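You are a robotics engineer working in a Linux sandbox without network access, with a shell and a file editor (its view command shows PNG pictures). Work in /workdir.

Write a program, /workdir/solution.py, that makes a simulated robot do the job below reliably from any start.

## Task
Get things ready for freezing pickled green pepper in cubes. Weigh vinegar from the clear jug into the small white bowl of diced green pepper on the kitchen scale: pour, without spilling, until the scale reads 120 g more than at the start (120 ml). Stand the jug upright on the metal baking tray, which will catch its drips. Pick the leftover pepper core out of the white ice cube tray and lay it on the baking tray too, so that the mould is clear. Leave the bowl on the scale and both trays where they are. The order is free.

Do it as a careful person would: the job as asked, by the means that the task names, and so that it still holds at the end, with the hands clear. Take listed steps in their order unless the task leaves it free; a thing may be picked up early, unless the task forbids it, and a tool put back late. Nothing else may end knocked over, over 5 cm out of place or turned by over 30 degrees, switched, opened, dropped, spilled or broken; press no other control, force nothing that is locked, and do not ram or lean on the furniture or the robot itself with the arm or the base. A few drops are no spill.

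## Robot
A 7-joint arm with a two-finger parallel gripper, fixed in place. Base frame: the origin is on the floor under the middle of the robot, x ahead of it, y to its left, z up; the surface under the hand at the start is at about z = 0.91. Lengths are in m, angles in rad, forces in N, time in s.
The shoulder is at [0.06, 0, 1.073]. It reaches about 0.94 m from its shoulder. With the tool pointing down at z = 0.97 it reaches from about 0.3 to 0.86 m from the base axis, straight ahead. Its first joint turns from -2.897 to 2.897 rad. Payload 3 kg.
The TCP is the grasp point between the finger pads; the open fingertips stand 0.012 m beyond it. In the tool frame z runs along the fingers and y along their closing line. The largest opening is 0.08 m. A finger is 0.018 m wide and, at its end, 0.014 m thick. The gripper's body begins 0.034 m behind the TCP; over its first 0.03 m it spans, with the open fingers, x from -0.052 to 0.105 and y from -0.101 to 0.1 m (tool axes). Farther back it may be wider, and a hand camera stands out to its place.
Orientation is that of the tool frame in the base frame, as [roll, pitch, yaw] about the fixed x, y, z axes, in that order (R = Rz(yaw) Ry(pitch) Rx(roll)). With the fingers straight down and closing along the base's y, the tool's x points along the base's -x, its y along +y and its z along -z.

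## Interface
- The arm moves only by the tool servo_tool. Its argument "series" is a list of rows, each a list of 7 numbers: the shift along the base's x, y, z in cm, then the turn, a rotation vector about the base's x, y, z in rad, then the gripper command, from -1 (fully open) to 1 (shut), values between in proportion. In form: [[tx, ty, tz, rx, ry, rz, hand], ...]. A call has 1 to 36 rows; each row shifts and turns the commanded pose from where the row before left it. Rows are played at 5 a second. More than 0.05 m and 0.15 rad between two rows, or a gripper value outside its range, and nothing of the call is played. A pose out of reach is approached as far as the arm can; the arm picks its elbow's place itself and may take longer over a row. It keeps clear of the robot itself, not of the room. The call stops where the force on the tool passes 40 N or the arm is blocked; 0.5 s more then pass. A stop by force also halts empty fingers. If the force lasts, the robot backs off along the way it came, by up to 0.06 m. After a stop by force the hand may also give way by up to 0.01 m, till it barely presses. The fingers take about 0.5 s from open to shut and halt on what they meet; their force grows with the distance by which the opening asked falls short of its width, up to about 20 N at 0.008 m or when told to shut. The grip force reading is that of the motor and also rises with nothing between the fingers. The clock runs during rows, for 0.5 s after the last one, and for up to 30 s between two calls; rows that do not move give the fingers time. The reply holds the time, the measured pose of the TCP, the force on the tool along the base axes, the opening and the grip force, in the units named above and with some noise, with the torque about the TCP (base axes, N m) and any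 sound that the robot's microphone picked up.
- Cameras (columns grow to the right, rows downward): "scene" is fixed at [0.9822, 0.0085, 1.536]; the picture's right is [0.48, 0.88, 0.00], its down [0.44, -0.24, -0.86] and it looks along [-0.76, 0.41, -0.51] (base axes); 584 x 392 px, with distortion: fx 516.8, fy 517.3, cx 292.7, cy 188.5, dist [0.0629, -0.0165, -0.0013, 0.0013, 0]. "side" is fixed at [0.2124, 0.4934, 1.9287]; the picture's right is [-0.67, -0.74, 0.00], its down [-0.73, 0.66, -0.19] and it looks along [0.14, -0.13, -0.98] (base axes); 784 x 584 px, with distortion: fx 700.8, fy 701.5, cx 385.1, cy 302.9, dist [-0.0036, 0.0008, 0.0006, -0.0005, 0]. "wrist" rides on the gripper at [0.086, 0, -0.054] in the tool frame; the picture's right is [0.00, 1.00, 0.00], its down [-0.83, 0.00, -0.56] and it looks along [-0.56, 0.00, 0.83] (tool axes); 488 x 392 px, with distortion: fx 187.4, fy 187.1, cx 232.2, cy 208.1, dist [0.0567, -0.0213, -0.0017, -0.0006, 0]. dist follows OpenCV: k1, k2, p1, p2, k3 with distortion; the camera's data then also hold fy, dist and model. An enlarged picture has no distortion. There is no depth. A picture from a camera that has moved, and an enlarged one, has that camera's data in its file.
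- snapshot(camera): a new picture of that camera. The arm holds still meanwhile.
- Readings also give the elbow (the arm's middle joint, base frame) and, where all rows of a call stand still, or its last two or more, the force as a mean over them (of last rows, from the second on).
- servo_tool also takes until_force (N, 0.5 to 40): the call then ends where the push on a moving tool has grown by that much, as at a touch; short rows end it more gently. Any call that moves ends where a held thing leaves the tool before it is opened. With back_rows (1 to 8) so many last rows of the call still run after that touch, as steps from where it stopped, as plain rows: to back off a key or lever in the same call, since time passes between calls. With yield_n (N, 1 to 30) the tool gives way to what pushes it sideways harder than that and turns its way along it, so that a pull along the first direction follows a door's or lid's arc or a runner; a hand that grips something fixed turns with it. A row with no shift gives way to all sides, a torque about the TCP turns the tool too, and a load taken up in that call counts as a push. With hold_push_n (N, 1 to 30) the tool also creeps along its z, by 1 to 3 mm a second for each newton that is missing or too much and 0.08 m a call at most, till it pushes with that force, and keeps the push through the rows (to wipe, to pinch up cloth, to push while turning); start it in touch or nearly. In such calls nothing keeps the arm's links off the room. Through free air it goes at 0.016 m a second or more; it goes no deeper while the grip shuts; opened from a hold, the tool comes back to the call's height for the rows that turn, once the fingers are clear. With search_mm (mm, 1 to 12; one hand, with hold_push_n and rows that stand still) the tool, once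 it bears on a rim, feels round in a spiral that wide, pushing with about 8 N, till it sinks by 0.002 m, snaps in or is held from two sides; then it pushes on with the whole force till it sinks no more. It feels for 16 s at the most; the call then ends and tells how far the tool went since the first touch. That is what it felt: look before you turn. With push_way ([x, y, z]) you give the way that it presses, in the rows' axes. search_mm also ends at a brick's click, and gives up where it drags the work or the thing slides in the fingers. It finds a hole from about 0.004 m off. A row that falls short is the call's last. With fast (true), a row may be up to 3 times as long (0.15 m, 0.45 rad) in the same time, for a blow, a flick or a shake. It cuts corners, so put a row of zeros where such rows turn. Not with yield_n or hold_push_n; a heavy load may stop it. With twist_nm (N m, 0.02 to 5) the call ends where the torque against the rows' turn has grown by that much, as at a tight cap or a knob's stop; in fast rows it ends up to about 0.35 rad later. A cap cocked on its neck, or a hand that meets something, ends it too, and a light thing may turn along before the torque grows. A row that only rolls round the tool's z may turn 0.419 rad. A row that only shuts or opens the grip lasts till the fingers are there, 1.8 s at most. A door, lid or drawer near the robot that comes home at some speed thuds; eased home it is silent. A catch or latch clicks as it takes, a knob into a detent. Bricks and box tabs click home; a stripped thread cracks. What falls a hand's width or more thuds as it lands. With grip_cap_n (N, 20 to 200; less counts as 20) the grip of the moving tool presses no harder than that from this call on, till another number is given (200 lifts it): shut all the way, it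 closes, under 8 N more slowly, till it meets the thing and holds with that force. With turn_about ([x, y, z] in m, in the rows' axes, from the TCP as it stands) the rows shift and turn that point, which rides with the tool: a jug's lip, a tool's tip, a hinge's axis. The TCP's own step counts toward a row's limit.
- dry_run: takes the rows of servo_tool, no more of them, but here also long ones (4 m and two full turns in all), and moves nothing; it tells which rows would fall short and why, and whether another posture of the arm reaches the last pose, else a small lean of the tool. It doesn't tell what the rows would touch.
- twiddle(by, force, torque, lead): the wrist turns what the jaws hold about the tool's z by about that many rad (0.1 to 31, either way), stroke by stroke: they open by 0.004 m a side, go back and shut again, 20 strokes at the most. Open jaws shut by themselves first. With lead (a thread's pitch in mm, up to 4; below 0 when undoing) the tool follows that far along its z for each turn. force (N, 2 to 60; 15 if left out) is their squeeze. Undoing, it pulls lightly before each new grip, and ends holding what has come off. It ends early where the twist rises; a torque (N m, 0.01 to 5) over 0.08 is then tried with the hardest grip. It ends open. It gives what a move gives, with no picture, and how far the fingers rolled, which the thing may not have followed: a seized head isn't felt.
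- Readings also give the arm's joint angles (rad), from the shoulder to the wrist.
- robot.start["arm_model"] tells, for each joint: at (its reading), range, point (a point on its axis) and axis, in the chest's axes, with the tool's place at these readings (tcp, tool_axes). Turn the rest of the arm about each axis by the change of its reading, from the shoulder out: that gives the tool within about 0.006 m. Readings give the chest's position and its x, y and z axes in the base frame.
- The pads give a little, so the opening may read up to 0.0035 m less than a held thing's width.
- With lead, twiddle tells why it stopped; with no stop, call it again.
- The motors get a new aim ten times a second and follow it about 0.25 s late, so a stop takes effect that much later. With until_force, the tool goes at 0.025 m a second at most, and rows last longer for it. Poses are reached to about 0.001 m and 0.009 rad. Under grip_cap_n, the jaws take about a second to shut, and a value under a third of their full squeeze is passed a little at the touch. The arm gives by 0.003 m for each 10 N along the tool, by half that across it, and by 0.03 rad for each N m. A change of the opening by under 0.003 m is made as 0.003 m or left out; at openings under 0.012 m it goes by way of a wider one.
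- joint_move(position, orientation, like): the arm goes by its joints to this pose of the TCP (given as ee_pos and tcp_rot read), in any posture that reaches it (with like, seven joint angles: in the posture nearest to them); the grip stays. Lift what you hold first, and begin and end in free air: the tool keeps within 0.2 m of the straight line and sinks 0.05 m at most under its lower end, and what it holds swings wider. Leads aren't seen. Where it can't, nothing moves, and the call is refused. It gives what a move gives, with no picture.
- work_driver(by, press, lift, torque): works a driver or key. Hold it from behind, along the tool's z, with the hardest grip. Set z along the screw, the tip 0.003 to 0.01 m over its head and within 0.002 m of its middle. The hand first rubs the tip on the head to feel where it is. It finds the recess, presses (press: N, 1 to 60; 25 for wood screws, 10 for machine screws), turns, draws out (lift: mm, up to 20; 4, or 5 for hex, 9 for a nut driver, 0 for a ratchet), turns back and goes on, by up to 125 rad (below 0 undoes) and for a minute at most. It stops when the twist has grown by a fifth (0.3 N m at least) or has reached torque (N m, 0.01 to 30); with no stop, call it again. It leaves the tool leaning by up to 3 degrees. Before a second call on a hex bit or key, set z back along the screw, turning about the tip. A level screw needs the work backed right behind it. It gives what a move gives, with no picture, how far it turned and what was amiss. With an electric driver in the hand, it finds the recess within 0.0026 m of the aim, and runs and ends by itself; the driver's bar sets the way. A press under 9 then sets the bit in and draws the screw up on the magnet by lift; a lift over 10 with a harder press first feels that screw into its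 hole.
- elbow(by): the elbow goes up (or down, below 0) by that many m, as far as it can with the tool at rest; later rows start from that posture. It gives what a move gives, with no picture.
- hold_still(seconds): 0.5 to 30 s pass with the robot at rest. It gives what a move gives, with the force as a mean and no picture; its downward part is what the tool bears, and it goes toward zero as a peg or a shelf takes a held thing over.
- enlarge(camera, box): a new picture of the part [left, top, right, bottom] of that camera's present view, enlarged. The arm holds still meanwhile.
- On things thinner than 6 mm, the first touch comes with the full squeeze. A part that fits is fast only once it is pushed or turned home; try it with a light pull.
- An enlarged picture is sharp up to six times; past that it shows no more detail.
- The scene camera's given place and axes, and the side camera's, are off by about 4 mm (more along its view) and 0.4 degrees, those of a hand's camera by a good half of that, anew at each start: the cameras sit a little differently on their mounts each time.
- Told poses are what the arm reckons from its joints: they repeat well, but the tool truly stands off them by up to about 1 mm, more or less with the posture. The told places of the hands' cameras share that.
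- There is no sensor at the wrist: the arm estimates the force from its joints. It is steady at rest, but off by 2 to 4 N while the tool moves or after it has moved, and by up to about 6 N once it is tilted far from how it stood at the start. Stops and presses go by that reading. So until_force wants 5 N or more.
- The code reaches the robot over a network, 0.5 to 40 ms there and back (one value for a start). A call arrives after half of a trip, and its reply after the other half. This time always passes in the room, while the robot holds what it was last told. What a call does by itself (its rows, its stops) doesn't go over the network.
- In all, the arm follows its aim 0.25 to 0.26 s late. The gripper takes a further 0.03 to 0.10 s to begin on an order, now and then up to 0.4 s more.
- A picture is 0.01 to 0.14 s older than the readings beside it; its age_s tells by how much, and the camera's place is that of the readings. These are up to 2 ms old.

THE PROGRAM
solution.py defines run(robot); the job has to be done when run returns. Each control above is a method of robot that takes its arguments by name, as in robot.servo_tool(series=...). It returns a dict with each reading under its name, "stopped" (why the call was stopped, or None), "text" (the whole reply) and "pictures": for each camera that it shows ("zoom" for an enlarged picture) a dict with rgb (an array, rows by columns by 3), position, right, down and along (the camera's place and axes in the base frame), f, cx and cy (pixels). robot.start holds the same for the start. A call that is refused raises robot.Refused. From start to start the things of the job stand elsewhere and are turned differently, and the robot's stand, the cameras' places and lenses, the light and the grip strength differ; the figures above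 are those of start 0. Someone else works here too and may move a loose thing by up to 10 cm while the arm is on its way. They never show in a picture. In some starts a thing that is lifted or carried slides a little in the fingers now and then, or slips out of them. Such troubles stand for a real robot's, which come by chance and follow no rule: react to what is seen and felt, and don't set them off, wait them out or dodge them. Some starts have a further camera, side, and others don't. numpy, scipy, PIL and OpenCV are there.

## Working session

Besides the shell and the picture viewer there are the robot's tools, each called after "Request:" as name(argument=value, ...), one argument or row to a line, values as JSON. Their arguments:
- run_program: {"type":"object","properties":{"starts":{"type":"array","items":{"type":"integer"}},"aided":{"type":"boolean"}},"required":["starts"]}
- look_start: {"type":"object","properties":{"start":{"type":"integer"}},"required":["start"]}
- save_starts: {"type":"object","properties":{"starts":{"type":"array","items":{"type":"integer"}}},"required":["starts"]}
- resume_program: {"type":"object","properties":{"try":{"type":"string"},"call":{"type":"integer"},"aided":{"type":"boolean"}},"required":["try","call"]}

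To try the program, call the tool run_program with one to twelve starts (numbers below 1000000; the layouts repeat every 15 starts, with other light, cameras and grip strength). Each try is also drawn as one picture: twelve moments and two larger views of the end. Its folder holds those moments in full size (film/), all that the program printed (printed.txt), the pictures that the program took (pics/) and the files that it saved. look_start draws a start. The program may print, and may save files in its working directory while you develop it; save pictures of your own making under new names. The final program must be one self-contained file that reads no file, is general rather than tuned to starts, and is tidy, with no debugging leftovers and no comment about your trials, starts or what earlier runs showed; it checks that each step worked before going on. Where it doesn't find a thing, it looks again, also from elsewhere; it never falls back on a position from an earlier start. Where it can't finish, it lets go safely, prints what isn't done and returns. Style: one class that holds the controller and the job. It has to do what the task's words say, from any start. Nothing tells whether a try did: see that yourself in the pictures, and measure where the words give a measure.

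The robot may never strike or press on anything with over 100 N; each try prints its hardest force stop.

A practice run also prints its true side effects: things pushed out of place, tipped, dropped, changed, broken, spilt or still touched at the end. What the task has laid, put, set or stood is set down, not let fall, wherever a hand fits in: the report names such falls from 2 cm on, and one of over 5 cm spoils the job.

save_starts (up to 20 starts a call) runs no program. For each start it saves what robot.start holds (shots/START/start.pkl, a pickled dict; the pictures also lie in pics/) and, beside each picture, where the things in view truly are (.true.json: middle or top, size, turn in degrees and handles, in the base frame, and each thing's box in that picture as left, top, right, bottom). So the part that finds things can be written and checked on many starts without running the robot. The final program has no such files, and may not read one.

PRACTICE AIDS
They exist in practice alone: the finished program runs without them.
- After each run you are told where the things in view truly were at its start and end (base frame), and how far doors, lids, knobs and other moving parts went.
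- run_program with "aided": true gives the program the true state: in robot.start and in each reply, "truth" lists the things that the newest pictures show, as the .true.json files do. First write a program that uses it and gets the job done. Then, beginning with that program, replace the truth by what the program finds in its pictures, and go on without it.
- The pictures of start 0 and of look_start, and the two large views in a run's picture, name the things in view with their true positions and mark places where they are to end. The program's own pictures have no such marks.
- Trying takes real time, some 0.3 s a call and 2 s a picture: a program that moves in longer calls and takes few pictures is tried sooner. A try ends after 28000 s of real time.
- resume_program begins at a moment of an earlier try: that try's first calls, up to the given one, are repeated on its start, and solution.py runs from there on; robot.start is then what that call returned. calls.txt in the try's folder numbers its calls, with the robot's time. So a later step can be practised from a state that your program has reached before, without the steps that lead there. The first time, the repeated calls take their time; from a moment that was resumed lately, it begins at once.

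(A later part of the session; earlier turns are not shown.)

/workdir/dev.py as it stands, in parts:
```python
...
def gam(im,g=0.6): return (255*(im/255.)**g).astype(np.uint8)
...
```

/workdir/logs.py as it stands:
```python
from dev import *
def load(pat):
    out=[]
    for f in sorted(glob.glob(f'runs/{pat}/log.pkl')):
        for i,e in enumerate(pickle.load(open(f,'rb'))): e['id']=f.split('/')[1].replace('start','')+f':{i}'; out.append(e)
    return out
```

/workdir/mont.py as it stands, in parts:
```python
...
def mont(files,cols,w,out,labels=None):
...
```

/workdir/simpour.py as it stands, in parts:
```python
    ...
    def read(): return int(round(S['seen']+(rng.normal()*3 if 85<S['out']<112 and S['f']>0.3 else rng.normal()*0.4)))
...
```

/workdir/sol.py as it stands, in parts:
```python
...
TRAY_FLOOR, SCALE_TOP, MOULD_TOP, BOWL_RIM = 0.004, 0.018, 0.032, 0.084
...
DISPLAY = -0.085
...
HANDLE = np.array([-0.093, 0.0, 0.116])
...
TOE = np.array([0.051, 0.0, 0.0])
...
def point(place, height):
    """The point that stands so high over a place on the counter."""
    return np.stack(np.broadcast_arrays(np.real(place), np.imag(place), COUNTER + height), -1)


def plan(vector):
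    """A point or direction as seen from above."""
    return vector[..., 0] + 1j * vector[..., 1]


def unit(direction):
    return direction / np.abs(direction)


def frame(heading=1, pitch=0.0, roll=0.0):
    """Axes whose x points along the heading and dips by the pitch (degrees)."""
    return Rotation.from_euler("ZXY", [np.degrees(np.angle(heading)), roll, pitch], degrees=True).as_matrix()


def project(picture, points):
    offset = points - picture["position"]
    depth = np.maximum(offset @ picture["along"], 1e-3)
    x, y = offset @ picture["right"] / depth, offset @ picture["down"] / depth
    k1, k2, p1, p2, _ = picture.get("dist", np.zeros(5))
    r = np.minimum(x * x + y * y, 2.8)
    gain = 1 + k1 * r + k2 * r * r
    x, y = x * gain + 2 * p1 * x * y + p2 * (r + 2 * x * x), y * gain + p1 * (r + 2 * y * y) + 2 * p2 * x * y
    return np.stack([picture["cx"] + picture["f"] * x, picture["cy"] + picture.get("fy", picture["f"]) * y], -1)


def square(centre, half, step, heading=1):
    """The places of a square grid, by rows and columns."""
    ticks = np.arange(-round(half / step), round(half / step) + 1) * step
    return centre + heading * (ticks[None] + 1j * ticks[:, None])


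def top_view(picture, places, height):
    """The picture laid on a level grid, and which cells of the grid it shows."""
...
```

View /workdir/v/m.png

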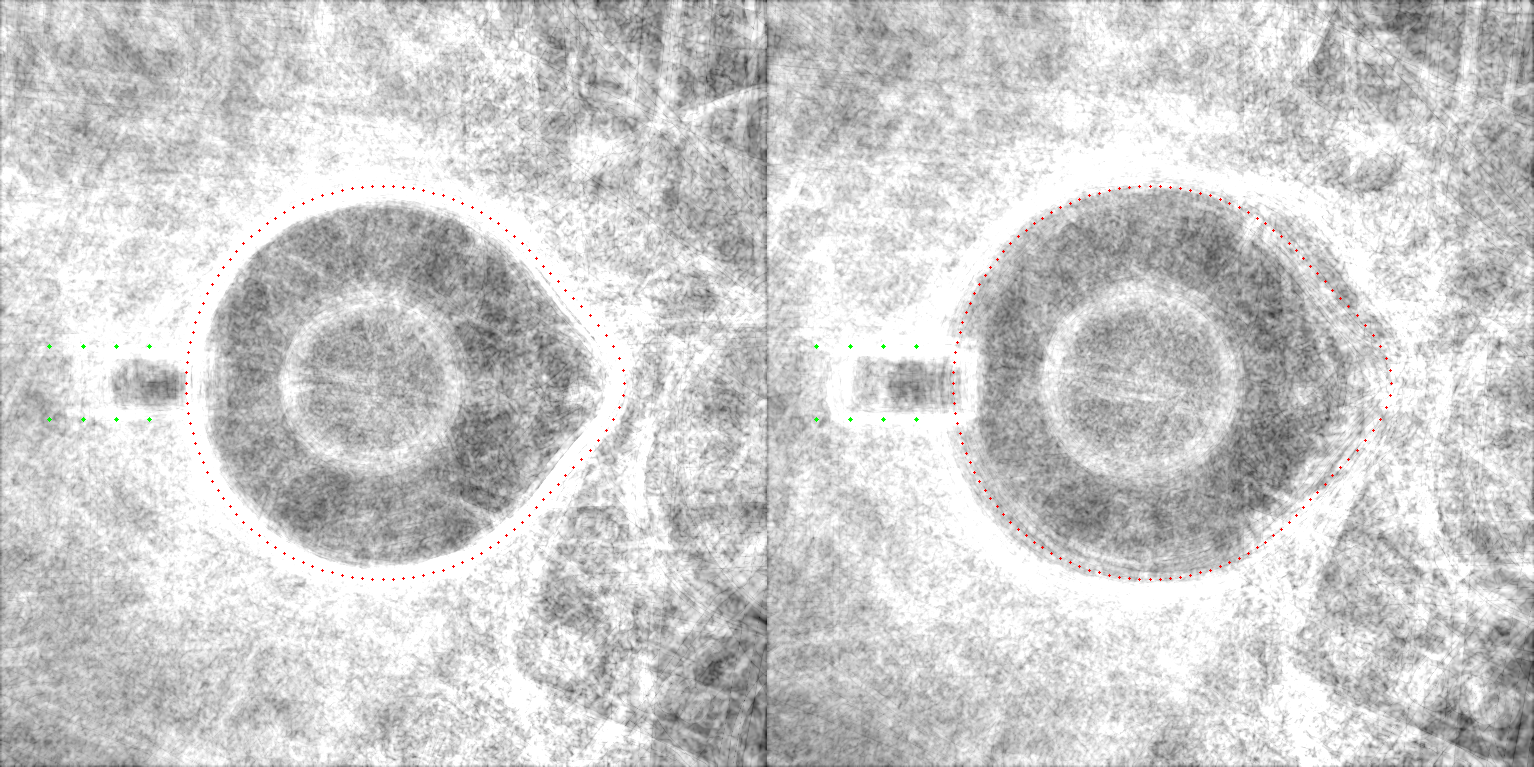

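```bash
cd /workdir; cat > per2.py <<'E'
import cv2, numpy as np
from scipy import fft, ndimage
from sol import *

def trace(corners, heights, gap=0.003):
    """Short segments along a line through the corners: (start or end, segment, xyz)."""
    corners = np.asarray(corners, complex)
    line = np.stack(np.broadcast_arrays(corners.real, corners.imag, heights), -1)
    run = np.r_[0, np.cumsum(np.linalg.norm(np.diff(line, axis=0), axis=1))]
    even = np.linspace(0, run[-1], int(run[-1] / gap) + 2)
    line = np.stack([np.interp(even, run, values) for values in line.T], -1)
    return np.stack([line[:-1], line[1:]])


def rounded(length, width, radius, centre=0):
    arc = radius * np.exp(1j * np.linspace(0, np.pi / 2, 16))
    inner = complex(length / 2 - radius, width / 2 - radius)
    corners = np.r_[inner + arc, -inner.conjugate() + 1j * arc, -inner - arc, inner.conjugate() - 1j * arc]
    return centre + np.r_[corners, corners[0]]


def circle(radius, centre=0):
    return centre + radius * np.exp(1j * np.linspace(-np.pi, np.pi, 121))


def joined(*parts):
    return np.concatenate(parts, axis=1)

def jug_parts(r=0.058,bump=0.0135,w=0.36,h=0.144,hw=0.0108,hh=0.133,hend=0.098):
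    c=circle(1)
    rim=trace(c*(r+bump*np.exp(-(np.angle(c)/w)**2)),h)
    handle=trace([-0.062+1j*hw,-hend+1j*hw,-hend-1j*hw,-0.062-1j*hw],hh,0.0015)
    return [rim,handle]

OUTLINES = {
    "bowl": [trace(circle(0.079), BOWL_RIM)],
    "scale": [joined(trace(rounded(0.22, 0.17, 0.02), SCALE_TOP, 0.005), trace(rounded(0.024, 0.06, 0, DISPLAY), SCALE_TOP), trace(circle(0.009, DISPLAY - 0.055j), SCALE_TOP)),
              trace(circle(0.079, 0.02), BOWL_RIM)],
    "mould": [joined(trace(rounded(0.27, 0.105, 0.013), MOULD_TOP, 0.002), *(trace(rounded(0.0285, 0.038, 0.002, complex(0.0352 * i, y)), MOULD_TOP, 0.005) for i in range(-3, 4) for y in (-0.022, 0.022)))],
    "tray": [trace(rounded(0.30, 0.21, 0.022), 0.018)],
    "jug": jug_parts(),
}
SYM={"bowl":1,"scale":360,"mould":180,"tray":180,"jug":360}

def edge_field(rgb, blur, spread, soft):
    """The direction of the edge at each pixel as a doubled angle, fading where the contrast is low."""
    grey = cv2.GaussianBlur(np.log(rgb.mean(-1, dtype=np.float32) + 20), (0, 0), blur)
    down, right = np.gradient(grey)
    along = -down + 1j * right
    return ndimage.gaussian_filter(along ** 2 / (abs(along) ** 2 + soft ** 2), spread).astype(np.complex64)


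def scan(pictures, parts, near, reach, yaws, step, soft=0.02, spread=0.6, count=6):
    """The best few places and headings of an outline within reach of a place."""
    margin = int(max(abs(plan(part)).max() for part in parts) / step) + 2
    places = square(near, reach + margin * step, step)
    size = (fft.next_fast_len(len(places)),) * 2
    spectra = []
    for part in parts:
        views = [top_view(picture, places, part[0, 0, 2]) for picture in pictures]
        spectra.append(fft.fft2(sum(edge_field(view, 0.7, spread, soft) * seen for view, seen in views), size))
    inner = (slice(margin, len(places) - margin),) * 2
    maps = []
    for heading in np.exp(1j * yaws):
        total = 0
        for part, spectrum in zip(parts, spectra):
            start, end = plan(part) * heading / step
            pattern = np.zeros(size, np.complex64)
            np.add.at(pattern, (np.round(start.imag).astype(int), np.round(start.real).astype(int)), unit(end - start) ** 2)
            total = total + spectrum * fft.fft2(pattern).conj()
        maps.append(fft.ifft2(total).real[inner])
    best = np.max(maps, 0)
    peaks = np.argwhere(best == ndimage.maximum_filter(best, 7))
    peaks = sorted(map(tuple, peaks), key=lambda peak: -best[peak])[:count]
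    n=sum(p.shape[1] for p in parts)*len(pictures)
    return [(places[inner][peak], yaws[np.argmax([m[peak] for m in maps])],best[peak]/n) for peak in peaks]


def agreement(picture, field, segments):
    """How well the picture's edges run along each set of segments (..., 2, n, xyz), and the share of them in view."""
    pixels = project(picture, segments)
    start, end = np.moveaxis(pixels[..., 0] + 1j * pixels[..., 1], -2, 0)
    middle = (start + end) / 2
    edges = ndimage.map_coordinates(field, [middle.imag, middle.real], order=1)
    return (edges * unit(end - start + 1e-9).conj() ** 2).real.mean(-1), (edges != 0).mean(-1)


def climb(score, start, steps, rounds=4):
    """Pattern search for the best score, with ever finer steps."""
    moves = np.stack(np.meshgrid(*[(0, -1, 1)] * len(steps), indexing="ij"), -1).reshape(-1, len(steps))
    best, steps = np.array(start, float), np.array(steps, float)
    for _ in range(rounds):
        for _ in range(8):
            scores = score(best + moves * steps)
            best = best + moves[scores.argmax()] * steps
            if scores.argmax() == 0:
                break
        steps /= 2
    return best, scores.max()

def placed(outline, poses):
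    x, y, yaw = poses.T[..., None, None]
    return point(x + 1j * y + plan(outline) * np.exp(1j * yaw), outline[..., 2])

def field_for(picture, target, width=0.0012, soft=0.006):
    px=picture['f']/np.linalg.norm(target-picture['position'])
    return edge_field(picture['rgb'], max(0.8,0.0005*px), max(0.8,width*px), soft)

def polish(picture, parts, place, yaw, field=None):
    outline=joined(*parts)
    if field is None: field=field_for(picture, point(place, outline[0,0,2]))
    best,s=climb(lambda P: agreement(picture, field, placed(outline,P))[0], [place.real,place.imag,yaw],[0.002,0.002,0.03])
    a,seen=agreement(picture, field, placed(outline,best[None]))
    return complex(*best[:2]),best[2],s,seen[0]
E
cat > t_fine.py <<'E'
from logs import *
from per2 import *
import sys,time
L=load(sys.argv[1])
for name in sys.argv[2].split(','):
  for e in L:
    if e['kind']=='find' and e['name']==name and len(e['pics'])==1:
        t0=time.time(); c,d=e['true']; p=e['pics'][0]; parts=OUTLINES[name]
        if name=='jug' and e['clock']>110: parts=[q+[0,0,0.004] for q in parts]
        C=scan([p],parts,c+0.05+0.03j,0.13,np.radians(np.arange(0,SYM[name],4)),0.003)
        R=[polish(p,parts,a,b)+(s,) for a,b,s in C[:4]]; R.sort(key=lambda r:-r[2]); r=R[0]
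        dy=(np.degrees(r[1]-np.angle(d))+SYM[name]/2)%SYM[name]-SYM[name]/2
        f=[q for q in R if abs(q[0]-c)>0.015]
        print(name,e['id'],'z%.2f'%e['pose'][0][2],'err %5.1f %5.1f mm %5.1f deg  s %.2f seen %.2f coarse %.2f | false %s | %.1fs'%(*(1000*np.array([((r[0]-c)/d).real,((r[0]-c)/d).imag])),dy,r[2],r[3],r[4],'%.2f %.2f'%(f[0][2],f[0][4]) if f else '-',time.time()-t0))
E
python3 t_fine.py '01[34]_start*' jug
```

```text
jug 013_0:8 z1.30 err   1.1   0.1 mm  -1.1 deg  s 0.52 seen 1.00 coarse 0.43 | false 0.29 0.37 | 0.1s
jug 013_0:15 z1.23 err   2.0  -0.7 mm  -0.2 deg  s 0.73 seen 1.00 coarse 0.70 | false 0.36 0.32 | 0.1s
jug 013_0:16 z1.17 err   3.5  -1.3 mm  -0.6 deg  s 0.54 seen 0.81 coarse 0.53 | false 0.32 0.34 | 0.1s
jug 013_0:17 z1.09 err  -9.1  -1.2 mm  -0.3 deg  s 0.24 seen 0.77 coarse 0.27 | false 0.19 0.26 | 0.1s
jug 013_0:28 z1.23 err  -0.2  -2.3 mm  -0.6 deg  s 0.48 seen 1.00 coarse 0.54 | false 0.29 0.36 | 0.1s
jug 013_14:8 z1.30 err  -4.7   0.7 mm   0.9 deg  s 0.60 seen 1.00 coarse 0.57 | false 0.29 0.35 | 0.1s
jug 013_14:15 z1.23 err  -4.2   1.0 mm   0.4 deg  s 0.67 seen 1.00 coarse 0.68 | false 0.34 0.43 | 0.1s
jug 013_14:16 z1.09 err   3.0  -4.0 mm 129.5 deg  s 0.42 seen 1.00 coarse 0.41 | false 0.32 0.35 | 0.1s
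jug 013_14:17 z1.23 err   1.7  -4.2 mm  -0.5 deg  s 0.74 seen 1.00 coarse 0.73 | false 0.30 0.38 | 0.1s
jug 013_14:18 z1.17 err  -3.9   0.9 mm  -0.1 deg  s 0.51 seen 0.84 coarse 0.45 | false 0.32 0.38 | 0.1s
jug 013_14:19 z1.09 err  -4.2   1.0 mm  15.1 deg  s 0.34 seen 0.74 coarse 0.40 | false 0.29 0.43 | 0.1s
jug 013_14:30 z1.23 err  -1.4  -4.8 mm  -0.3 deg  s 0.63 seen 1.00 coarse 0.63 | false 0.35 0.43 | 0.1s
jug 014_2:8 z1.30 err   3.3   3.2 mm  -0.9 deg  s 0.51 seen 1.00 coarse 0.54 | false 0.21 0.35 | 0.1s
jug 014_2:15 z1.19 err   0.9   1.3 mm  -0.6 deg  s 0.61 seen 1.00 coarse 0.62 | false 0.27 0.35 | 0.1s
jug 014_2:16 z1.11 err  -0.8   0.2 mm  -0.8 deg  s 0.41 seen 0.75 coarse 0.41 | false 0.27 0.34 | 0.1s
jug 014_2:27 z1.19 err   0.5   0.2 mm   1.1 deg  s 0.43 seen 1.00 coarse 0.43 | false 0.30 0.39 | 0.1s
jug 014_3:8 z1.30 err  -0.8   3.4 mm   0.5 deg  s 0.54 seen 1.00 coarse 0.39 | false 0.29 0.36 | 0.1s
jug 014_3:15 z1.19 err  -1.1   2.7 mm   0.1 deg  s 0.56 seen 1.00 coarse 0.52 | false 0.26 0.33 | 0.1s
jug 014_3:16 z1.11 err  -2.9  -1.0 mm   0.2 deg  s 0.44 seen 0.76 coarse 0.46 | false 0.27 0.29 | 0.1s
jug 014_3:27 z1.19 err   5.4  -1.9 mm  -0.8 deg  s 0.51 seen 1.00 coarse 0.61 | false 0.25 0.38 | 0.1s
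jug 014_4:8 z1.30 err   1.2   3.1 mm -17.4 deg  s 0.49 seen 1.00 coarse 0.41 | false 0.33 0.47 | 0.1s
jug 014_4:15 z1.19 err   1.2  -0.2 mm  -0.9 deg  s 0.62 seen 1.00 coarse 0.58 | false 0.36 0.40 | 0.1s
jug 014_4:16 z1.10 err  -0.2   0.5 mm  -0.9 deg  s 0.63 seen 1.00 coarse 0.62 | false 0.26 0.34 | 0.1s
jug 014_4:17 z1.19 err   0.8   0.6 mm   0.2 deg  s 0.69 seen 1.00 coarse 0.65 | false 0.32 0.34 | 0.1s
jug 014_4:18 z1.11 err   0.4   1.6 mm   0.0 deg  s 0.43 seen 0.75 coarse 0.46 | false 0.25 0.35 | 0.1s
jug 014_4:29 z1.19 err -177.0 -72.8 mm -169.4 deg  s 0.45 seen 0.75 coarse 0.42 | false 0.45 0.42 | 0.1s
jug 014_5:8 z1.30 err   2.0  -3.1 mm  -0.5 deg  s 0.61 seen 1.00 coarse 0.67 | false 0.22 0.35 | 0.1s
jug 014_5:15 z1.19 err   2.5  -1.2 mm   0.1 deg  s 0.64 seen 1.00 coarse 0.71 | false 0.44 0.47 | 0.1s
jug 014_5:16 z1.11 err -62.7  82.9 mm 171.6 deg  s 0.37 seen 0.83 coarse 0.34 | false 0.37 0.34 | 0.1s
jug 014_5:27 z1.19 err   2.4  -1.8 mm   0.2 deg  s 0.53 seen 1.00 coarse 0.61 | false 0.32 0.38 | 0.1s
jug 014_6:8 z1.30 err  -0.0   3.4 mm   0.6 deg  s 0.48 seen 1.00 coarse 0.36 | false 0.34 0.47 | 0.1s
jug 014_6:15 z1.19 err  -0.2   3.5 mm   0.1 deg  s 0.52 seen 1.00 coarse 0.48 | false 0.33 0.45 | 0.1s
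jug 014_6:16 z1.11 err  -3.1   1.2 mm   0.1 deg  s 0.42 seen 0.76 coarse 0.42 | false 0.27 0.31 | 0.1s
jug 014_6:27 z1.19 err -184.9 -63.1 mm -173.2 deg  s 0.42 seen 0.75 coarse 0.37 | false 0.42 0.37 | 0.1s
jug 014_7:8 z1.30 err  -0.7   4.5 mm -95.4 deg  s 0.41 seen 1.00 coarse 0.49 | false 0.32 0.37 | 0.1s
jug 014_7:15 z1.19 err  -0.7  -1.8 mm  -0.9 deg  s 0.56 seen 1.00 coarse 0.62 | false 0.38 0.42 | 0.1s
jug 014_7:16 z1.11 err   0.4  -2.2 mm  -0.3 deg  s 0.46 seen 0.75 coarse 0.46 | false 0.34 0.41 | 0.1s
jug 014_7:27 z1.19 err   2.7   2.3 mm   0.4 deg  s 0.54 seen 1.00 coarse 0.57 | false 0.28 0.32 | 0.1s
```

```bash
cd /workdir; cat > t_tune.py <<'E'
from logs import *
from per2 import *
L=[e for e in load('01[34]_start*') if e['kind']=='find' and e['name']=='jug' and len(e['pics'])==1 and e['pose'][0][2]<1.25]
def field2(p,target,bw,sw,k,floor=0.0):
    px=p['f']/np.linalg.norm(target-p['position'])
    grey=cv2.GaussianBlur(np.log(p['rgb'].mean(-1,dtype=np.float32)+20),(0,0),max(0.8,bw*px)); d,r=np.gradient(grey); a=-d+1j*r
    soft=k*np.median(abs(a)); return ndimage.gaussian_filter(a*a/(abs(a)**2+soft**2),max(0.8,sw*px)).astype(np.complex64)
base=dict(r=0.058,bump=0.0135,w=0.36,h=0.144,hw=0.0108,hh=0.133,hend=0.098)
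F=[field2(e['pics'][0],point(e['true'][0],0.145),0.0004,0.0006,1.0) for e in L]
def ev(par):
    parts=jug_parts(**par); S=[]
    for e,f in zip(L,F):
        c,d=e['true']; r=polish(e['pics'][0],[q+[0,0,0.004*(e['clock']>110)] for q in parts],c,np.angle(d),f); S.append(r[2]/r[3])
    return np.mean(S)
for it in range(2):
  for k,d in dict(r=0.0006,bump=0.001,w=0.03,h=0.0015,hw=0.0006,hh=0.003,hend=0.002).items():
    v=[base[k]+i*d for i in(-2,-1,0,1,2)]; s=[ev({**base,k:x}) for x in v]; base[k]=round(v[int(np.argmax(s))],4); print(k,base[k],np.round(s,3))
E
python3 t_tune.py
```

```text
r 0.0586 [0.547 0.575 0.597 0.606 0.6  ]
bump 0.0115 [0.611 0.61  0.606 0.601 0.595]
w 0.33 [0.613 0.613 0.611 0.607 0.603]
h 0.144 [0.582 0.602 0.613 0.608 0.602]
hw 0.0108 [0.589 0.606 0.613 0.6   0.58 ]
hh 0.127 [0.634 0.623 0.613 0.604 0.594]
hend 0.096 [0.64  0.642 0.634 0.61  0.586]
r 0.0586 [0.603 0.627 0.642 0.641 0.624]
bump 0.0125 [0.637 0.641 0.642 0.643 0.642]
w 0.33 [0.641 0.643 0.643 0.641 0.638]
h 0.144 [0.615 0.634 0.643 0.635 0.624]
hw 0.0114 [0.609 0.628 0.643 0.646 0.627]
hh 0.127 [0.623 0.638 0.646 0.636 0.614]
hend 0.096 [0.632 0.643 0.646 0.638 0.614]
```

```bash
cd /workdir; sed -i 's/def jug_parts(.*/def jug_parts(r=0.0586,bump=0.0125,w=0.33,h=0.144,hw=0.0112,hh=0.127,hend=0.096):/' per2.py; cat > t_tune.py <<'E'
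from logs import *
from per2 import *
import per2
L=[e for e in load('01[34]_start*') if e['kind']=='find' and e['name']=='jug' and len(e['pics'])==1 and e['pose'][0][2]>1.095]
def field2(p,target,bw,sw,k,mb=0.8):
    px=p['f']/np.linalg.norm(target-p['position'])
    grey=cv2.GaussianBlur(np.log(p['rgb'].mean(-1,dtype=np.float32)+20),(0,0),max(mb,bw*px)); d,r=np.gradient(grey); a=-d+1j*r
    soft=k*np.median(abs(a)); return ndimage.gaussian_filter(a*a/(abs(a)**2+soft**2),max(0.8,sw*px)).astype(np.complex64)
parts0=jug_parts()
for e in L:
    c,d=e['true']; e['parts']=[q+[0,0,0.004*(e['clock']>110)] for q in parts0]
    e['C']=[q for q in scan(e['pics'],e['parts'],c+0.05+0.03j,0.13,np.radians(np.arange(0,360,4)),0.003,count=10) if abs(q[0]-c)>0.02]
def vals(p,f,parts,c,y):
    seg=placed(joined(*parts),np.array([[c.real,c.imag,y]])); px=project(p,seg); s,en=np.moveaxis(px[...,0]+1j*px[...,1],-2,0); m=(s+en)/2
    ed=ndimage.map_coordinates(f,[m.imag,m.real],order=1); return (ed*unit(en-s).conj()**2).real[0][ed[0]!=0]
for bw,sw,k,mb in[(0.0004,0.0006,1,.8),(0.0004,0.0006,2,.8),(0.0004,0.0006,0.5,.8),(0.0004,0.001,1,.8),(0.0007,0.0006,1,1.2),(0.0007,0.001,1,1.2),(0.0007,0.001,2,1.2),(0.0002,0.0006,1,.6)]:
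    T=[];Fa=[]
    for e in L:
        p=e['pics'][0]; c,d=e['true']; f=field2(p,point(c,0.145),bw,sw,k,mb)
        def st(a,b):
            r=polish(p,e['parts'],a,b,f); v=vals(p,f,e['parts'],r[0],r[1]); 
            if len(v)<100 or (a!=c and abs(r[0]-c)<0.01): return [0,0,0]
            w=np.sort(ndimage.uniform_filter1d(v,9)); return [v.mean(),w[:len(w)//2].mean(),w[len(w)//4]]
        T.append(st(c,np.angle(d))); Fa.append(np.max([st(a,b) for a,b,_ in e['C']],0))
    T=np.array(T);Fa=np.array(Fa); print(bw,sw,k,'true min',T.min(0).round(2),'med',np.median(T,0).round(2),'false max',Fa.max(0).round(2),'med',np.median(Fa,0).round(2),'margin',(T-Fa).min(0).round(2))
E
python3 t_tune.py
```

```text
0.0004 0.0006 1 true min [0.45 0.21 0.24] med [0.64 0.48 0.49] false max [0.62 0.37 0.52] med [0.35 0.1  0.12] margin [-0.02 -0.01 -0.1 ]
0.0004 0.0006 2 true min [0.37 0.14 0.15] med [0.57 0.4  0.42] false max [0.57 0.31 0.41] med [0.3  0.06 0.07] margin [-0.07 -0.02 -0.05]
0.0004 0.0006 0.5 true min [0.5  0.29 0.3 ] med [0.67 0.52 0.53] false max [0.64 0.38 0.53] med [0.37 0.1  0.15] margin [-0.02  0.   -0.1 ]
0.0004 0.001 1 true min [0.43 0.21 0.21] med [0.61 0.43 0.45] false max [0.56 0.33 0.48] med [0.33 0.09 0.11] margin [-0.02  0.   -0.15]
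0.0007 0.0006 1 true min [0.45 0.23 0.22] med [0.68 0.47 0.5 ] false max [0.63 0.35 0.44] med [0.39 0.12 0.14] margin [-0.04 -0.06 -0.09]
0.0007 0.001 1 true min [0.43 0.22 0.23] med [0.64 0.44 0.47] false max [0.58 0.33 0.46] med [0.36 0.12 0.14] margin [-0.04 -0.06 -0.16]
0.0007 0.001 2 true min [0.35 0.13 0.14] med [0.59 0.38 0.38] false max [0.53 0.26 0.36] med [0.31 0.09 0.08] margin [-0.07 -0.07 -0.12]
0.0002 0.0006 1 true min [0.44 0.19 0.18] med [0.61 0.42 0.47] false max [0.59 0.36 0.5 ] med [0.32 0.08 0.1 ] margin [-0.02  0.   -0.09]
```

```bash
cd /workdir; cat >> per2.py <<'E'

def field2(p,target,bw=0.0004,sw=0.0006,k=0.7,mb=0.8):
    px=p['f']/np.linalg.norm(target-p['position'])
    grey=cv2.GaussianBlur(np.log(p['rgb'].mean(-1,dtype=np.float32)+20),(0,0),max(mb,bw*px)); d,r=np.gradient(grey); a=-d+1j*r
    soft=k*np.median(abs(a)); return ndimage.gaussian_filter(a*a/(abs(a)**2+soft**2),max(0.8,sw*px)).astype(np.complex64)
def vals(p,f,seg):
    px=project(p,seg); s,en=np.moveaxis(px[...,0]+1j*px[...,1],-2,0); m=(s+en)/2
    ed=ndimage.map_coordinates(f,[m.imag,m.real],order=1); return (ed*unit(en-s+1e-9).conj()**2).real
def quality(v):
    v=v[v!=0]; w=np.sort(ndimage.uniform_filter1d(v,9)); return w[:len(w)//2].mean()
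def held(outline,holds,pose):
    p,G=pose; pitch,ahead,above,side=holds.T[...,None,None]; x,y,z=np.moveaxis(outline-HANDLE,-1,0); c,s=np.cos(np.radians(pitch)),np.sin(np.radians(pitch))
    return p+np.stack([c*x+s*z+ahead,y+side,c*z-s*x+above],-1)@G.T
E
cat > t_hold.py <<'E'
from logs import *
from per2 import *
import sys,time
L=[e for e in load(sys.argv[1]) if e['kind']=='hold']; rim=OUTLINES['jug'][0]; k=int(sys.argv[2]); ims=[];lab=[]
grid=np.stack(np.meshgrid(np.arange(0,100,1.5),np.arange(-.009,.0091,.003),np.arange(-.018,.0061,.003),[-.003,0,.003],indexing='ij'),-1).reshape(-1,4)
for e in L:
    t0=time.time(); p=e['pics'][k]; pose=e['pose']; tg=p['position']+0.12*p['along']
    f=field2(p,tg,0.0004,0.0012); S=vals(p,f,held(rim[:,::2],grid,pose)).mean(-1)
    f=field2(p,tg,0.0003,0.0005); R=[]
    seeds=[]
    for i in np.argsort(-S)[:200]:
        if all(abs((grid[i]-q)/[4,.005,.005,1]).max()>1 for q in seeds): seeds.append(grid[i])
        if len(seeds)==5: break
    for g in seeds:
        R.append(climb(lambda H: vals(p,f,held(rim,H,pose)).mean(-1),g,[0.8,.0015,.0015,.0015],3))
    h,s=max(R,key=lambda r:r[1]); v=vals(p,f,held(rim,h[None],pose))[0]; t=e['true']; tt=np.r_[t,0]
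    toe=lambda h: held(TOE[None,None],h[None],(np.zeros(3),frame(pitch=30-t[0])))[0,0,0]
    print(e['id'],'true %.0f %.1f %.1f'%(t[0],1e3*t[1],1e3*t[2]),'err %5.1f %5.1f %5.1f y %5.1f'%(*((h-tt)*[1,1e3,1e3,1e3]),),'toe',np.round(1e3*(toe(h)-toe(tt)))[[0,2]],'s %.2f q %.2f seen %.2f'%(s,quality(v),(v!=0).mean()),'%.1fs'%(time.time()-t0))
    im=gam(p['rgb'],0.7)[...,::-1].copy()
    for q in project(p,held(rim,h[None],pose)[0,0,::3]): cv2.circle(im,(int(q[0]),int(q[1])),1,(0,255,0),-1)
    ims.append(im);lab.append(e['id'])
mont(ims[:24],6,265,'v/m.png',lab)
E
python3 t_hold.py '01[34]_start*' 1
```

```text
013_0:18 true 36 0.7 -2.5 err  -0.4   2.0  -2.8 y  -2.3 toe [ 3. -2.] s 0.51 q 0.69 seen 0.65 0.4s
013_0:19 true 36 0.8 -2.1 err   0.8  -0.4  -1.3 y  -2.3 toe [-3. -2.] s 0.46 q 0.60 seen 0.65 0.3s
013_0:20 true 68 -1.0 -2.9 err   1.3   1.8  -2.4 y  -2.3 toe [-1. -2.] s 0.57 q 0.41 seen 1.00 0.3s
013_0:22 true 68 -1.3 -2.5 err   1.1   0.6  -5.0 y  -3.0 toe [ 0. -5.] s 0.39 q 0.18 seen 1.00 0.3s
013_0:25 true 74 -3.0 -11.8 err   1.7   2.3  -0.9 y  -2.6 toe [-3. -1.] s 0.57 q 0.40 seen 1.00 0.2s
013_0:27 true 42 -0.2 -12.9 err   1.2   0.6  -1.4 y  -2.3 toe [-3. -3.] s 0.48 q 0.35 seen 0.83 0.2s
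013_14:20 true 32 -0.0 -1.8 err  -2.0  -5.2  -8.4 y   0.0 toe [ 1. -6.] s 0.46 q 0.56 seen 0.65 0.2s
013_14:21 true 37 -1.6 -2.9 err   1.4  -1.8  -2.0 y  -0.4 toe [-6. -4.] s 0.45 q 0.40 seen 0.72 0.2s
013_14:22 true 66 -2.2 -2.7 err   1.6  -1.9  -1.4 y   0.8 toe [-6. -4.] s 0.59 q 0.40 seen 1.00 0.3s
013_14:24 true 67 -1.9 -2.4 err   1.5  -1.8  -1.4 y   0.4 toe [-5. -4.] s 0.62 q 0.45 seen 1.00 0.2s
013_14:27 true 67 -1.9 -2.6 err   0.2  -4.5  -1.2 y   0.4 toe [-3. -4.] s 0.75 q 0.61 seen 1.00 0.2s
013_14:29 true 38 1.5 -2.2 err   3.1  -0.4   1.8 y   0.4 toe [-10.  -2.] s 0.55 q 0.62 seen 0.71 0.2s
014_2:17 true 31 0.6 -1.5 err  26.8  -6.6   4.5 y  -2.3 toe [-92.  -7.] s 0.41 q 0.13 seen 1.00 0.2s
014_2:18 true 32 1.0 -1.9 err  -2.2  -1.7  -3.7 y  -1.5 toe [ 5. -1.] s 0.37 q 0.44 seen 0.59 0.2s
014_2:19 true 62 -0.5 -3.5 err   0.9   1.6  -0.3 y  -0.4 toe [-1. -0.] s 0.41 q 0.13 seen 1.00 0.2s
014_2:21 true 66 0.5 -3.0 err   1.0   2.1   0.4 y  -1.1 toe [-2.  0.] s 0.38 q 0.17 seen 1.00 0.2s
014_2:24 true 69 -2.6 -10.8 err   0.2   1.9   0.3 y  -0.4 toe [1. 1.] s 0.73 q 0.58 seen 1.00 0.2s
014_2:26 true 37 -3.4 -14.3 err  -0.4  -0.3   0.0 y  -1.1 toe [1. 0.] s 0.55 q 0.58 seen 0.74 0.2s
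014_3:17 true 42 -0.2 -3.0 err   0.2  -0.9   0.0 y  -3.0 toe [-2. -0.] s 0.60 q 0.71 seen 0.77 0.2s
014_3:18 true 42 0.7 -2.2 err   2.1   4.9   4.1 y  -1.5 toe [-2.  3.] s 0.47 q 0.44 seen 0.77 0.2s
014_3:19 true 77 0.8 -3.8 err   0.7   1.8   2.3 y  -1.5 toe [-3.  2.] s 0.52 q 0.37 seen 1.00 0.2s
014_3:21 true 77 0.3 -3.5 err  -0.5  -0.3  -2.5 y  -1.1 toe [ 3. -1.] s 0.32 q 0.14 seen 1.00 0.2s
014_3:24 true 87 -1.1 -3.7 err   8.6   4.5  -1.2 y  -1.1 toe [-23.  -5.] s 0.39 q 0.21 seen 1.00 0.2s
014_3:26 true 51 1.1 -3.3 err  26.5 -10.1 -10.9 y  -2.6 toe [-89. -25.] s 0.43 q 0.24 seen 1.00 0.2s
014_4:19 true 31 -0.5 -2.0 err  26.0 -10.0   0.8 y   0.4 toe [-92. -11.] s 0.40 q 0.07 seen 1.00 0.2s
014_4:20 true 32 -0.1 -2.5 err  -3.1   0.8  -9.1 y   0.8 toe [10. -5.] s 0.43 q 0.53 seen 0.60 0.2s
014_4:21 true 65 0.4 -3.9 err   0.2   1.5  -1.7 y   0.8 toe [ 2. -1.] s 0.55 q 0.37 seen 1.00 0.3s
014_4:23 true 70 -0.9 -2.7 err   1.5   3.9  -1.4 y   1.1 toe [-1. -0.] s 0.53 q 0.35 seen 1.00 0.3s
014_4:26 true 71 -0.7 -3.9 err   0.8   2.5  -1.0 y   0.4 toe [ 0. -0.] s 0.70 q 0.56 seen 1.00 0.3s
014_4:28 true 44 0.4 -2.6 err   1.7   2.6  -0.4 y   0.4 toe [-3. -2.] s 0.65 q 0.65 seen 0.87 0.3s
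014_5:17 true 34 0.0 -2.4 err  -4.0   1.5  -4.8 y  -4.1 toe [14.  0.] s 0.42 q 0.59 seen 0.60 0.3s
014_5:18 true 34 0.6 -2.8 err  -3.3   0.9  -3.6 y  -4.1 toe [11.  1.] s 0.39 q 0.49 seen 0.58 0.2s
014_5:19 true 70 -1.4 -3.5 err   1.4   3.6   2.0 y  -4.5 toe [-3.  2.] s 0.57 q 0.42 seen 1.00 0.2s
014_5:21 true 71 -1.5 -3.9 err   1.8   5.3   5.0 y  -3.4 toe [-5.  5.] s 0.37 q 0.19 seen 1.00 0.2s
014_5:24 true 70 -1.0 -6.7 err   0.7   3.6   3.3 y  -4.5 toe [-1.  4.] s 0.70 q 0.58 seen 1.00 0.2s
014_5:26 true 42 1.0 -6.9 err   1.5   3.1   6.2 y  -4.1 toe [-3.  5.] s 0.51 q 0.57 seen 0.72 0.2s
014_6:17 true 37 0.4 -2.6 err  -1.4  -1.5  -2.3 y   0.4 toe [ 3. -1.] s 0.45 q 0.46 seen 0.66 0.2s
014_6:18 true 37 -0.6 -2.9 err   0.9   2.1   4.8 y  -1.9 toe [-1.  4.] s 0.45 q 0.49 seen 0.66 0.2s
014_6:19 true 75 -1.1 -3.3 err   0.3   2.2   2.2 y  -1.5 toe [-1.  3.] s 0.57 q 0.37 seen 1.00 0.2s
014_6:21 true 75 -1.8 -3.5 err  -0.8  -1.2  -2.5 y  -4.1 toe [ 3. -2.] s 0.42 q 0.16 seen 1.00 0.2s
014_6:24 true 81 -1.7 -3.2 err  -0.1   1.3   1.3 y  -1.9 toe [0. 2.] s 0.67 q 0.49 seen 1.00 0.2s
014_6:26 true 48 -1.4 -3.8 err   1.6   2.9   3.4 y  -1.9 toe [-3.  2.] s 0.68 q 0.57 seen 0.96 0.2s
014_7:17 true 36 0.4 -1.6 err  -0.4   3.7   0.8 y  -2.6 toe [5. 2.] s 0.52 q 0.77 seen 0.60 0.2s
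014_7:18 true 35 -1.1 -3.0 err  -1.8   5.2  -1.9 y  -0.8 toe [11.  1.] s 0.41 q 0.46 seen 0.60 0.2s
014_7:19 true 72 -0.6 -2.8 err   1.0   6.2   3.6 y   0.0 toe [-1.  6.] s 0.59 q 0.37 seen 1.00 0.3s
014_7:21 true 73 -1.7 -3.2 err   1.1   6.6   5.0 y   0.0 toe [-2.  7.] s 0.39 q 0.16 seen 1.00 0.2s
014_7:24 true 77 -1.5 -2.7 err   0.4   6.4   3.0 y  -0.8 toe [1. 6.] s 0.79 q 0.68 seen 1.00 0.2s
014_7:26 true 46 -0.0 -3.3 err   1.8   6.4   5.5 y  -0.4 toe [-1.  5.] s 0.59 q 0.56 seen 0.83 0.2s
```

View /workdir/v/m.png

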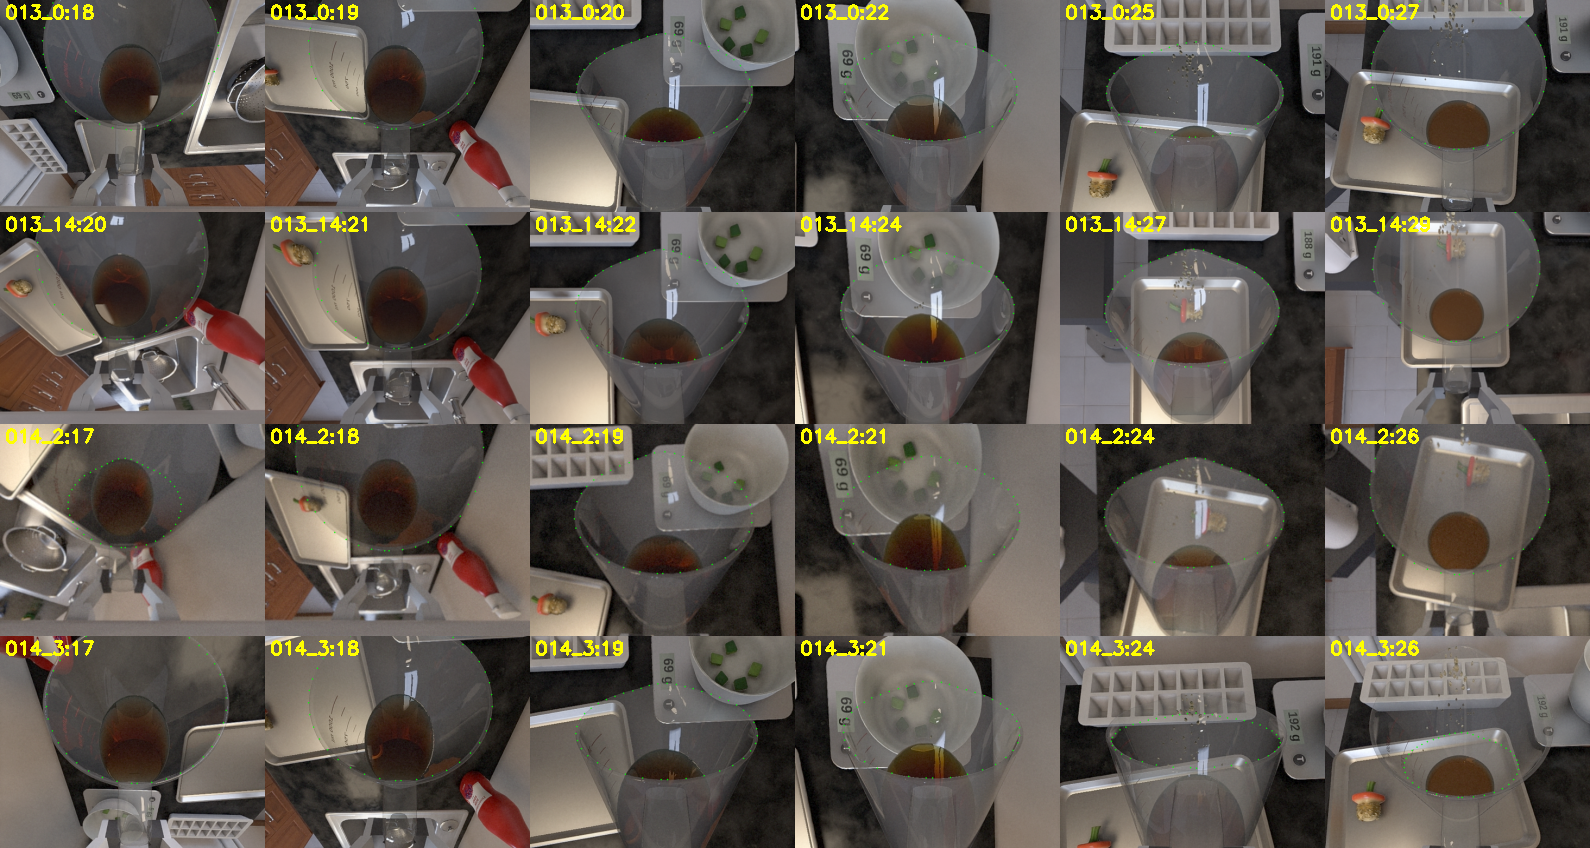

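```bash
cd /workdir
python3 - <<'E'
import re
s=open('per2.py').read()
s=s.replace("if field is None: field=field_for(picture, point(place, outline[0,0,2]))","if field is None: field=field2(picture, point(place, outline[0,0,2]))")
s=s.replace("    return complex(*best[:2]),best[2],s,seen[0]","    return complex(*best[:2]),best[2],s,seen[0],quality(vals(picture,field,placed(outline,best[None]))[0])")
open('per2.py','w').write(s)
s=open('t_fine.py').read()
s=s.replace("s %.2f seen %.2f coarse %.2f","s %.2f seen %.2f q %.2f").replace("(f[0][2],f[0][4])","(f[0][2],max(x[4] for x in f))")
open('t_fine.py','w').write(s)
E
python3 t_fine.py '01[34]_start[0247]' scale,bowl,mould,tray | cut -c1-120
python3 - <<'E'
from logs import *
L=[e for e in load('01[34]_start*') if e['kind']=='core']
mont([e['pics'][0]['rgb'][...,::-1].copy() for e in L[:18]],6,265,'v/m.png',[e['id'] for e in L])
E
```

```text
scale 013_0:5 z1.30 err   0.4  -1.8 mm   0.1 deg  s 0.73 seen 0.96 q 0.58 | false 0.49 0.14 | 0.1s
scale 014_2:5 z1.30 err  -4.2  -2.5 mm  -0.4 deg  s 0.70 seen 1.00 q 0.47 | false 0.49 0.10 | 0.1s
scale 014_4:5 z1.30 err  -0.5   0.2 mm  -0.1 deg  s 0.75 seen 0.98 q 0.58 | false 0.50 0.13 | 0.1s
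scale 014_7:5 z1.30 err  -2.8   2.5 mm   0.4 deg  s 0.71 seen 0.95 q 0.55 | false 0.49 0.16 | 0.1s
bowl 013_0:9 z1.30 err  -1.9   0.2 mm  -0.0 deg  s 0.90 seen 1.00 q 0.87 | false 0.40 0.21 | 0.1s
bowl 013_0:21 z1.14 err  -3.5  -0.0 mm  -0.5 deg  s 0.48 seen 0.77 q 0.34 | false 0.29 0.12 | 0.1s
bowl 013_0:23 z1.16 err  -5.3  -2.5 mm  -0.1 deg  s 0.54 seen 1.00 q 0.23 | false 0.29 0.12 | 0.1s
bowl 014_2:9 z1.30 err  -3.4   5.8 mm   0.3 deg  s 0.86 seen 1.00 q 0.78 | false 0.30 0.21 | 0.1s
bowl 014_2:20 z1.14 err  -1.2  -0.2 mm   0.4 deg  s 0.84 seen 1.00 q 0.76 | false 0.19 0.02 | 0.1s
bowl 014_2:22 z1.16 err  -1.4  -0.4 mm  -0.2 deg  s 0.53 seen 0.76 q 0.47 | false 0.17 0.05 | 0.1s
bowl 014_4:9 z1.30 err  -0.4   1.1 mm  -0.1 deg  s 0.87 seen 1.00 q 0.81 | false 0.43 0.23 | 0.1s
bowl 014_4:22 z1.15 err  -1.9   1.9 mm  -0.4 deg  s 0.84 seen 1.00 q 0.74 | false 0.30 0.15 | 0.1s
bowl 014_4:24 z1.16 err  -0.7   0.4 mm   0.1 deg  s 0.54 seen 0.83 q 0.46 | false 0.23 0.08 | 0.1s
bowl 014_7:9 z1.30 err   2.8   1.4 mm   0.3 deg  s 0.87 seen 1.00 q 0.78 | false 0.56 0.41 | 0.1s
bowl 014_7:20 z1.15 err   3.7  -0.2 mm  -0.3 deg  s 0.76 seen 0.87 q 0.77 | false 0.41 0.21 | 0.1s
bowl 014_7:22 z1.16 err   4.2   1.4 mm  -0.5 deg  s 0.71 seen 1.00 q 0.46 | false 0.36 0.15 | 0.1s
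mould 013_0:6 z1.30 err  -3.4   3.0 mm   0.1 deg  s 0.75 seen 1.00 q 0.56 | false 0.55 0.27 | 0.1s
mould 013_0:10 z1.21 err  -2.5   1.8 mm   0.1 deg  s 0.76 seen 1.00 q 0.58 | false 0.54 0.28 | 0.1s
mould 014_2:6 z1.30 err   1.1   2.5 mm  -0.1 deg  s 0.82 seen 1.00 q 0.65 | false 0.56 0.26 | 0.1s
mould 014_2:10 z1.21 err   2.8   0.7 mm  -0.1 deg  s 0.83 seen 1.00 q 0.68 | false 0.58 0.30 | 0.1s
mould 014_4:6 z1.30 err  -2.5  -0.4 mm  -0.1 deg  s 0.81 seen 1.00 q 0.65 | false 0.54 0.24 | 0.1s
mould 014_4:10 z1.21 err  -1.6  -0.2 mm  -0.1 deg  s 0.78 seen 1.00 q 0.60 | false 0.56 0.28 | 0.1s
mould 014_7:6 z1.30 err   3.5  -0.4 mm   0.1 deg  s 0.83 seen 1.00 q 0.69 | false 0.58 0.34 | 0.1s
mould 014_7:10 z1.21 err   3.9  -0.4 mm   0.1 deg  s 0.85 seen 1.00 q 0.73 | false 0.59 0.37 | 0.1s
tray 013_0:7 z1.30 err   1.0   0.8 mm   0.4 deg  s 0.60 seen 0.74 q 0.70 | false 0.37 0.02 | 0.1s
tray 013_0:13 z1.00 err  -9.7   9.1 mm  -0.7 deg  s 0.38 seen 0.39 q 0.95 | false 0.37 0.92 | 0.1s
tray 013_0:24 z1.16 err   2.7   1.7 mm  -1.1 deg  s 0.56 seen 0.75 q 0.54 | false 0.47 0.10 | 0.1s
tray 013_0:26 z1.14 err   7.0  -2.1 mm   0.8 deg  s 0.40 seen 1.00 q -0.02 | false 0.35 0.04 | 0.1s
tray 014_2:7 z1.30 err   0.5  -1.2 mm   0.3 deg  s 0.79 seen 0.90 q 0.77 | false 0.61 0.35 | 0.1s
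tray 014_2:13 z1.00 err -154.8   7.9 mm  13.3 deg  s 0.21 seen 0.56 q 0.03 | false 0.21 0.92 | 0.1s
tray 014_2:23 z1.16 err  -0.9   2.3 mm  -0.1 deg  s 0.93 seen 1.00 q 0.87 | false 0.67 0.35 | 0.1s
tray 014_2:25 z1.14 err   0.6   0.5 mm   0.5 deg  s 0.66 seen 1.00 q 0.38 | false 0.48 0.12 | 0.1s
tray 014_4:7 z1.30 err  -5.1   2.4 mm  -0.2 deg  s 0.77 seen 1.00 q 0.64 | false 0.42 0.45 | 0.1s
tray 014_4:13 z1.00 err -152.7  72.1 mm  88.2 deg  s 0.27 seen 0.49 q 0.25 | false 0.27 0.25 | 0.1s
tray 014_4:25 z1.16 err  -0.2   9.9 mm   0.0 deg  s 0.74 seen 1.00 q 0.52 | false 0.50 0.21 | 0.1s
tray 014_4:27 z1.14 err   2.1   0.7 mm   1.3 deg  s 0.46 seen 1.00 q 0.12 | false 0.38 0.37 | 0.1s
tray 014_7:7 z1.30 err  -0.5   3.4 mm  -0.1 deg  s 0.98 seen 1.00 q 0.96 | false 0.50 0.09 | 0.1s
tray 014_7:13 z1.00 err  57.6  -1.1 mm  -0.7 deg  s 0.41 seen 0.53 q 0.54 | false 0.41 0.93 | 0.1s
tray 014_7:23 z1.16 err   2.7   5.8 mm  -0.1 deg  s 0.97 seen 1.00 q 0.95 | false 0.51 0.13 | 0.1s
tray 014_7:25 z1.14 err  -1.6   1.6 mm   0.4 deg  s 0.71 seen 1.00 q 0.45 | false 0.51 0.11 | 0.1s
```

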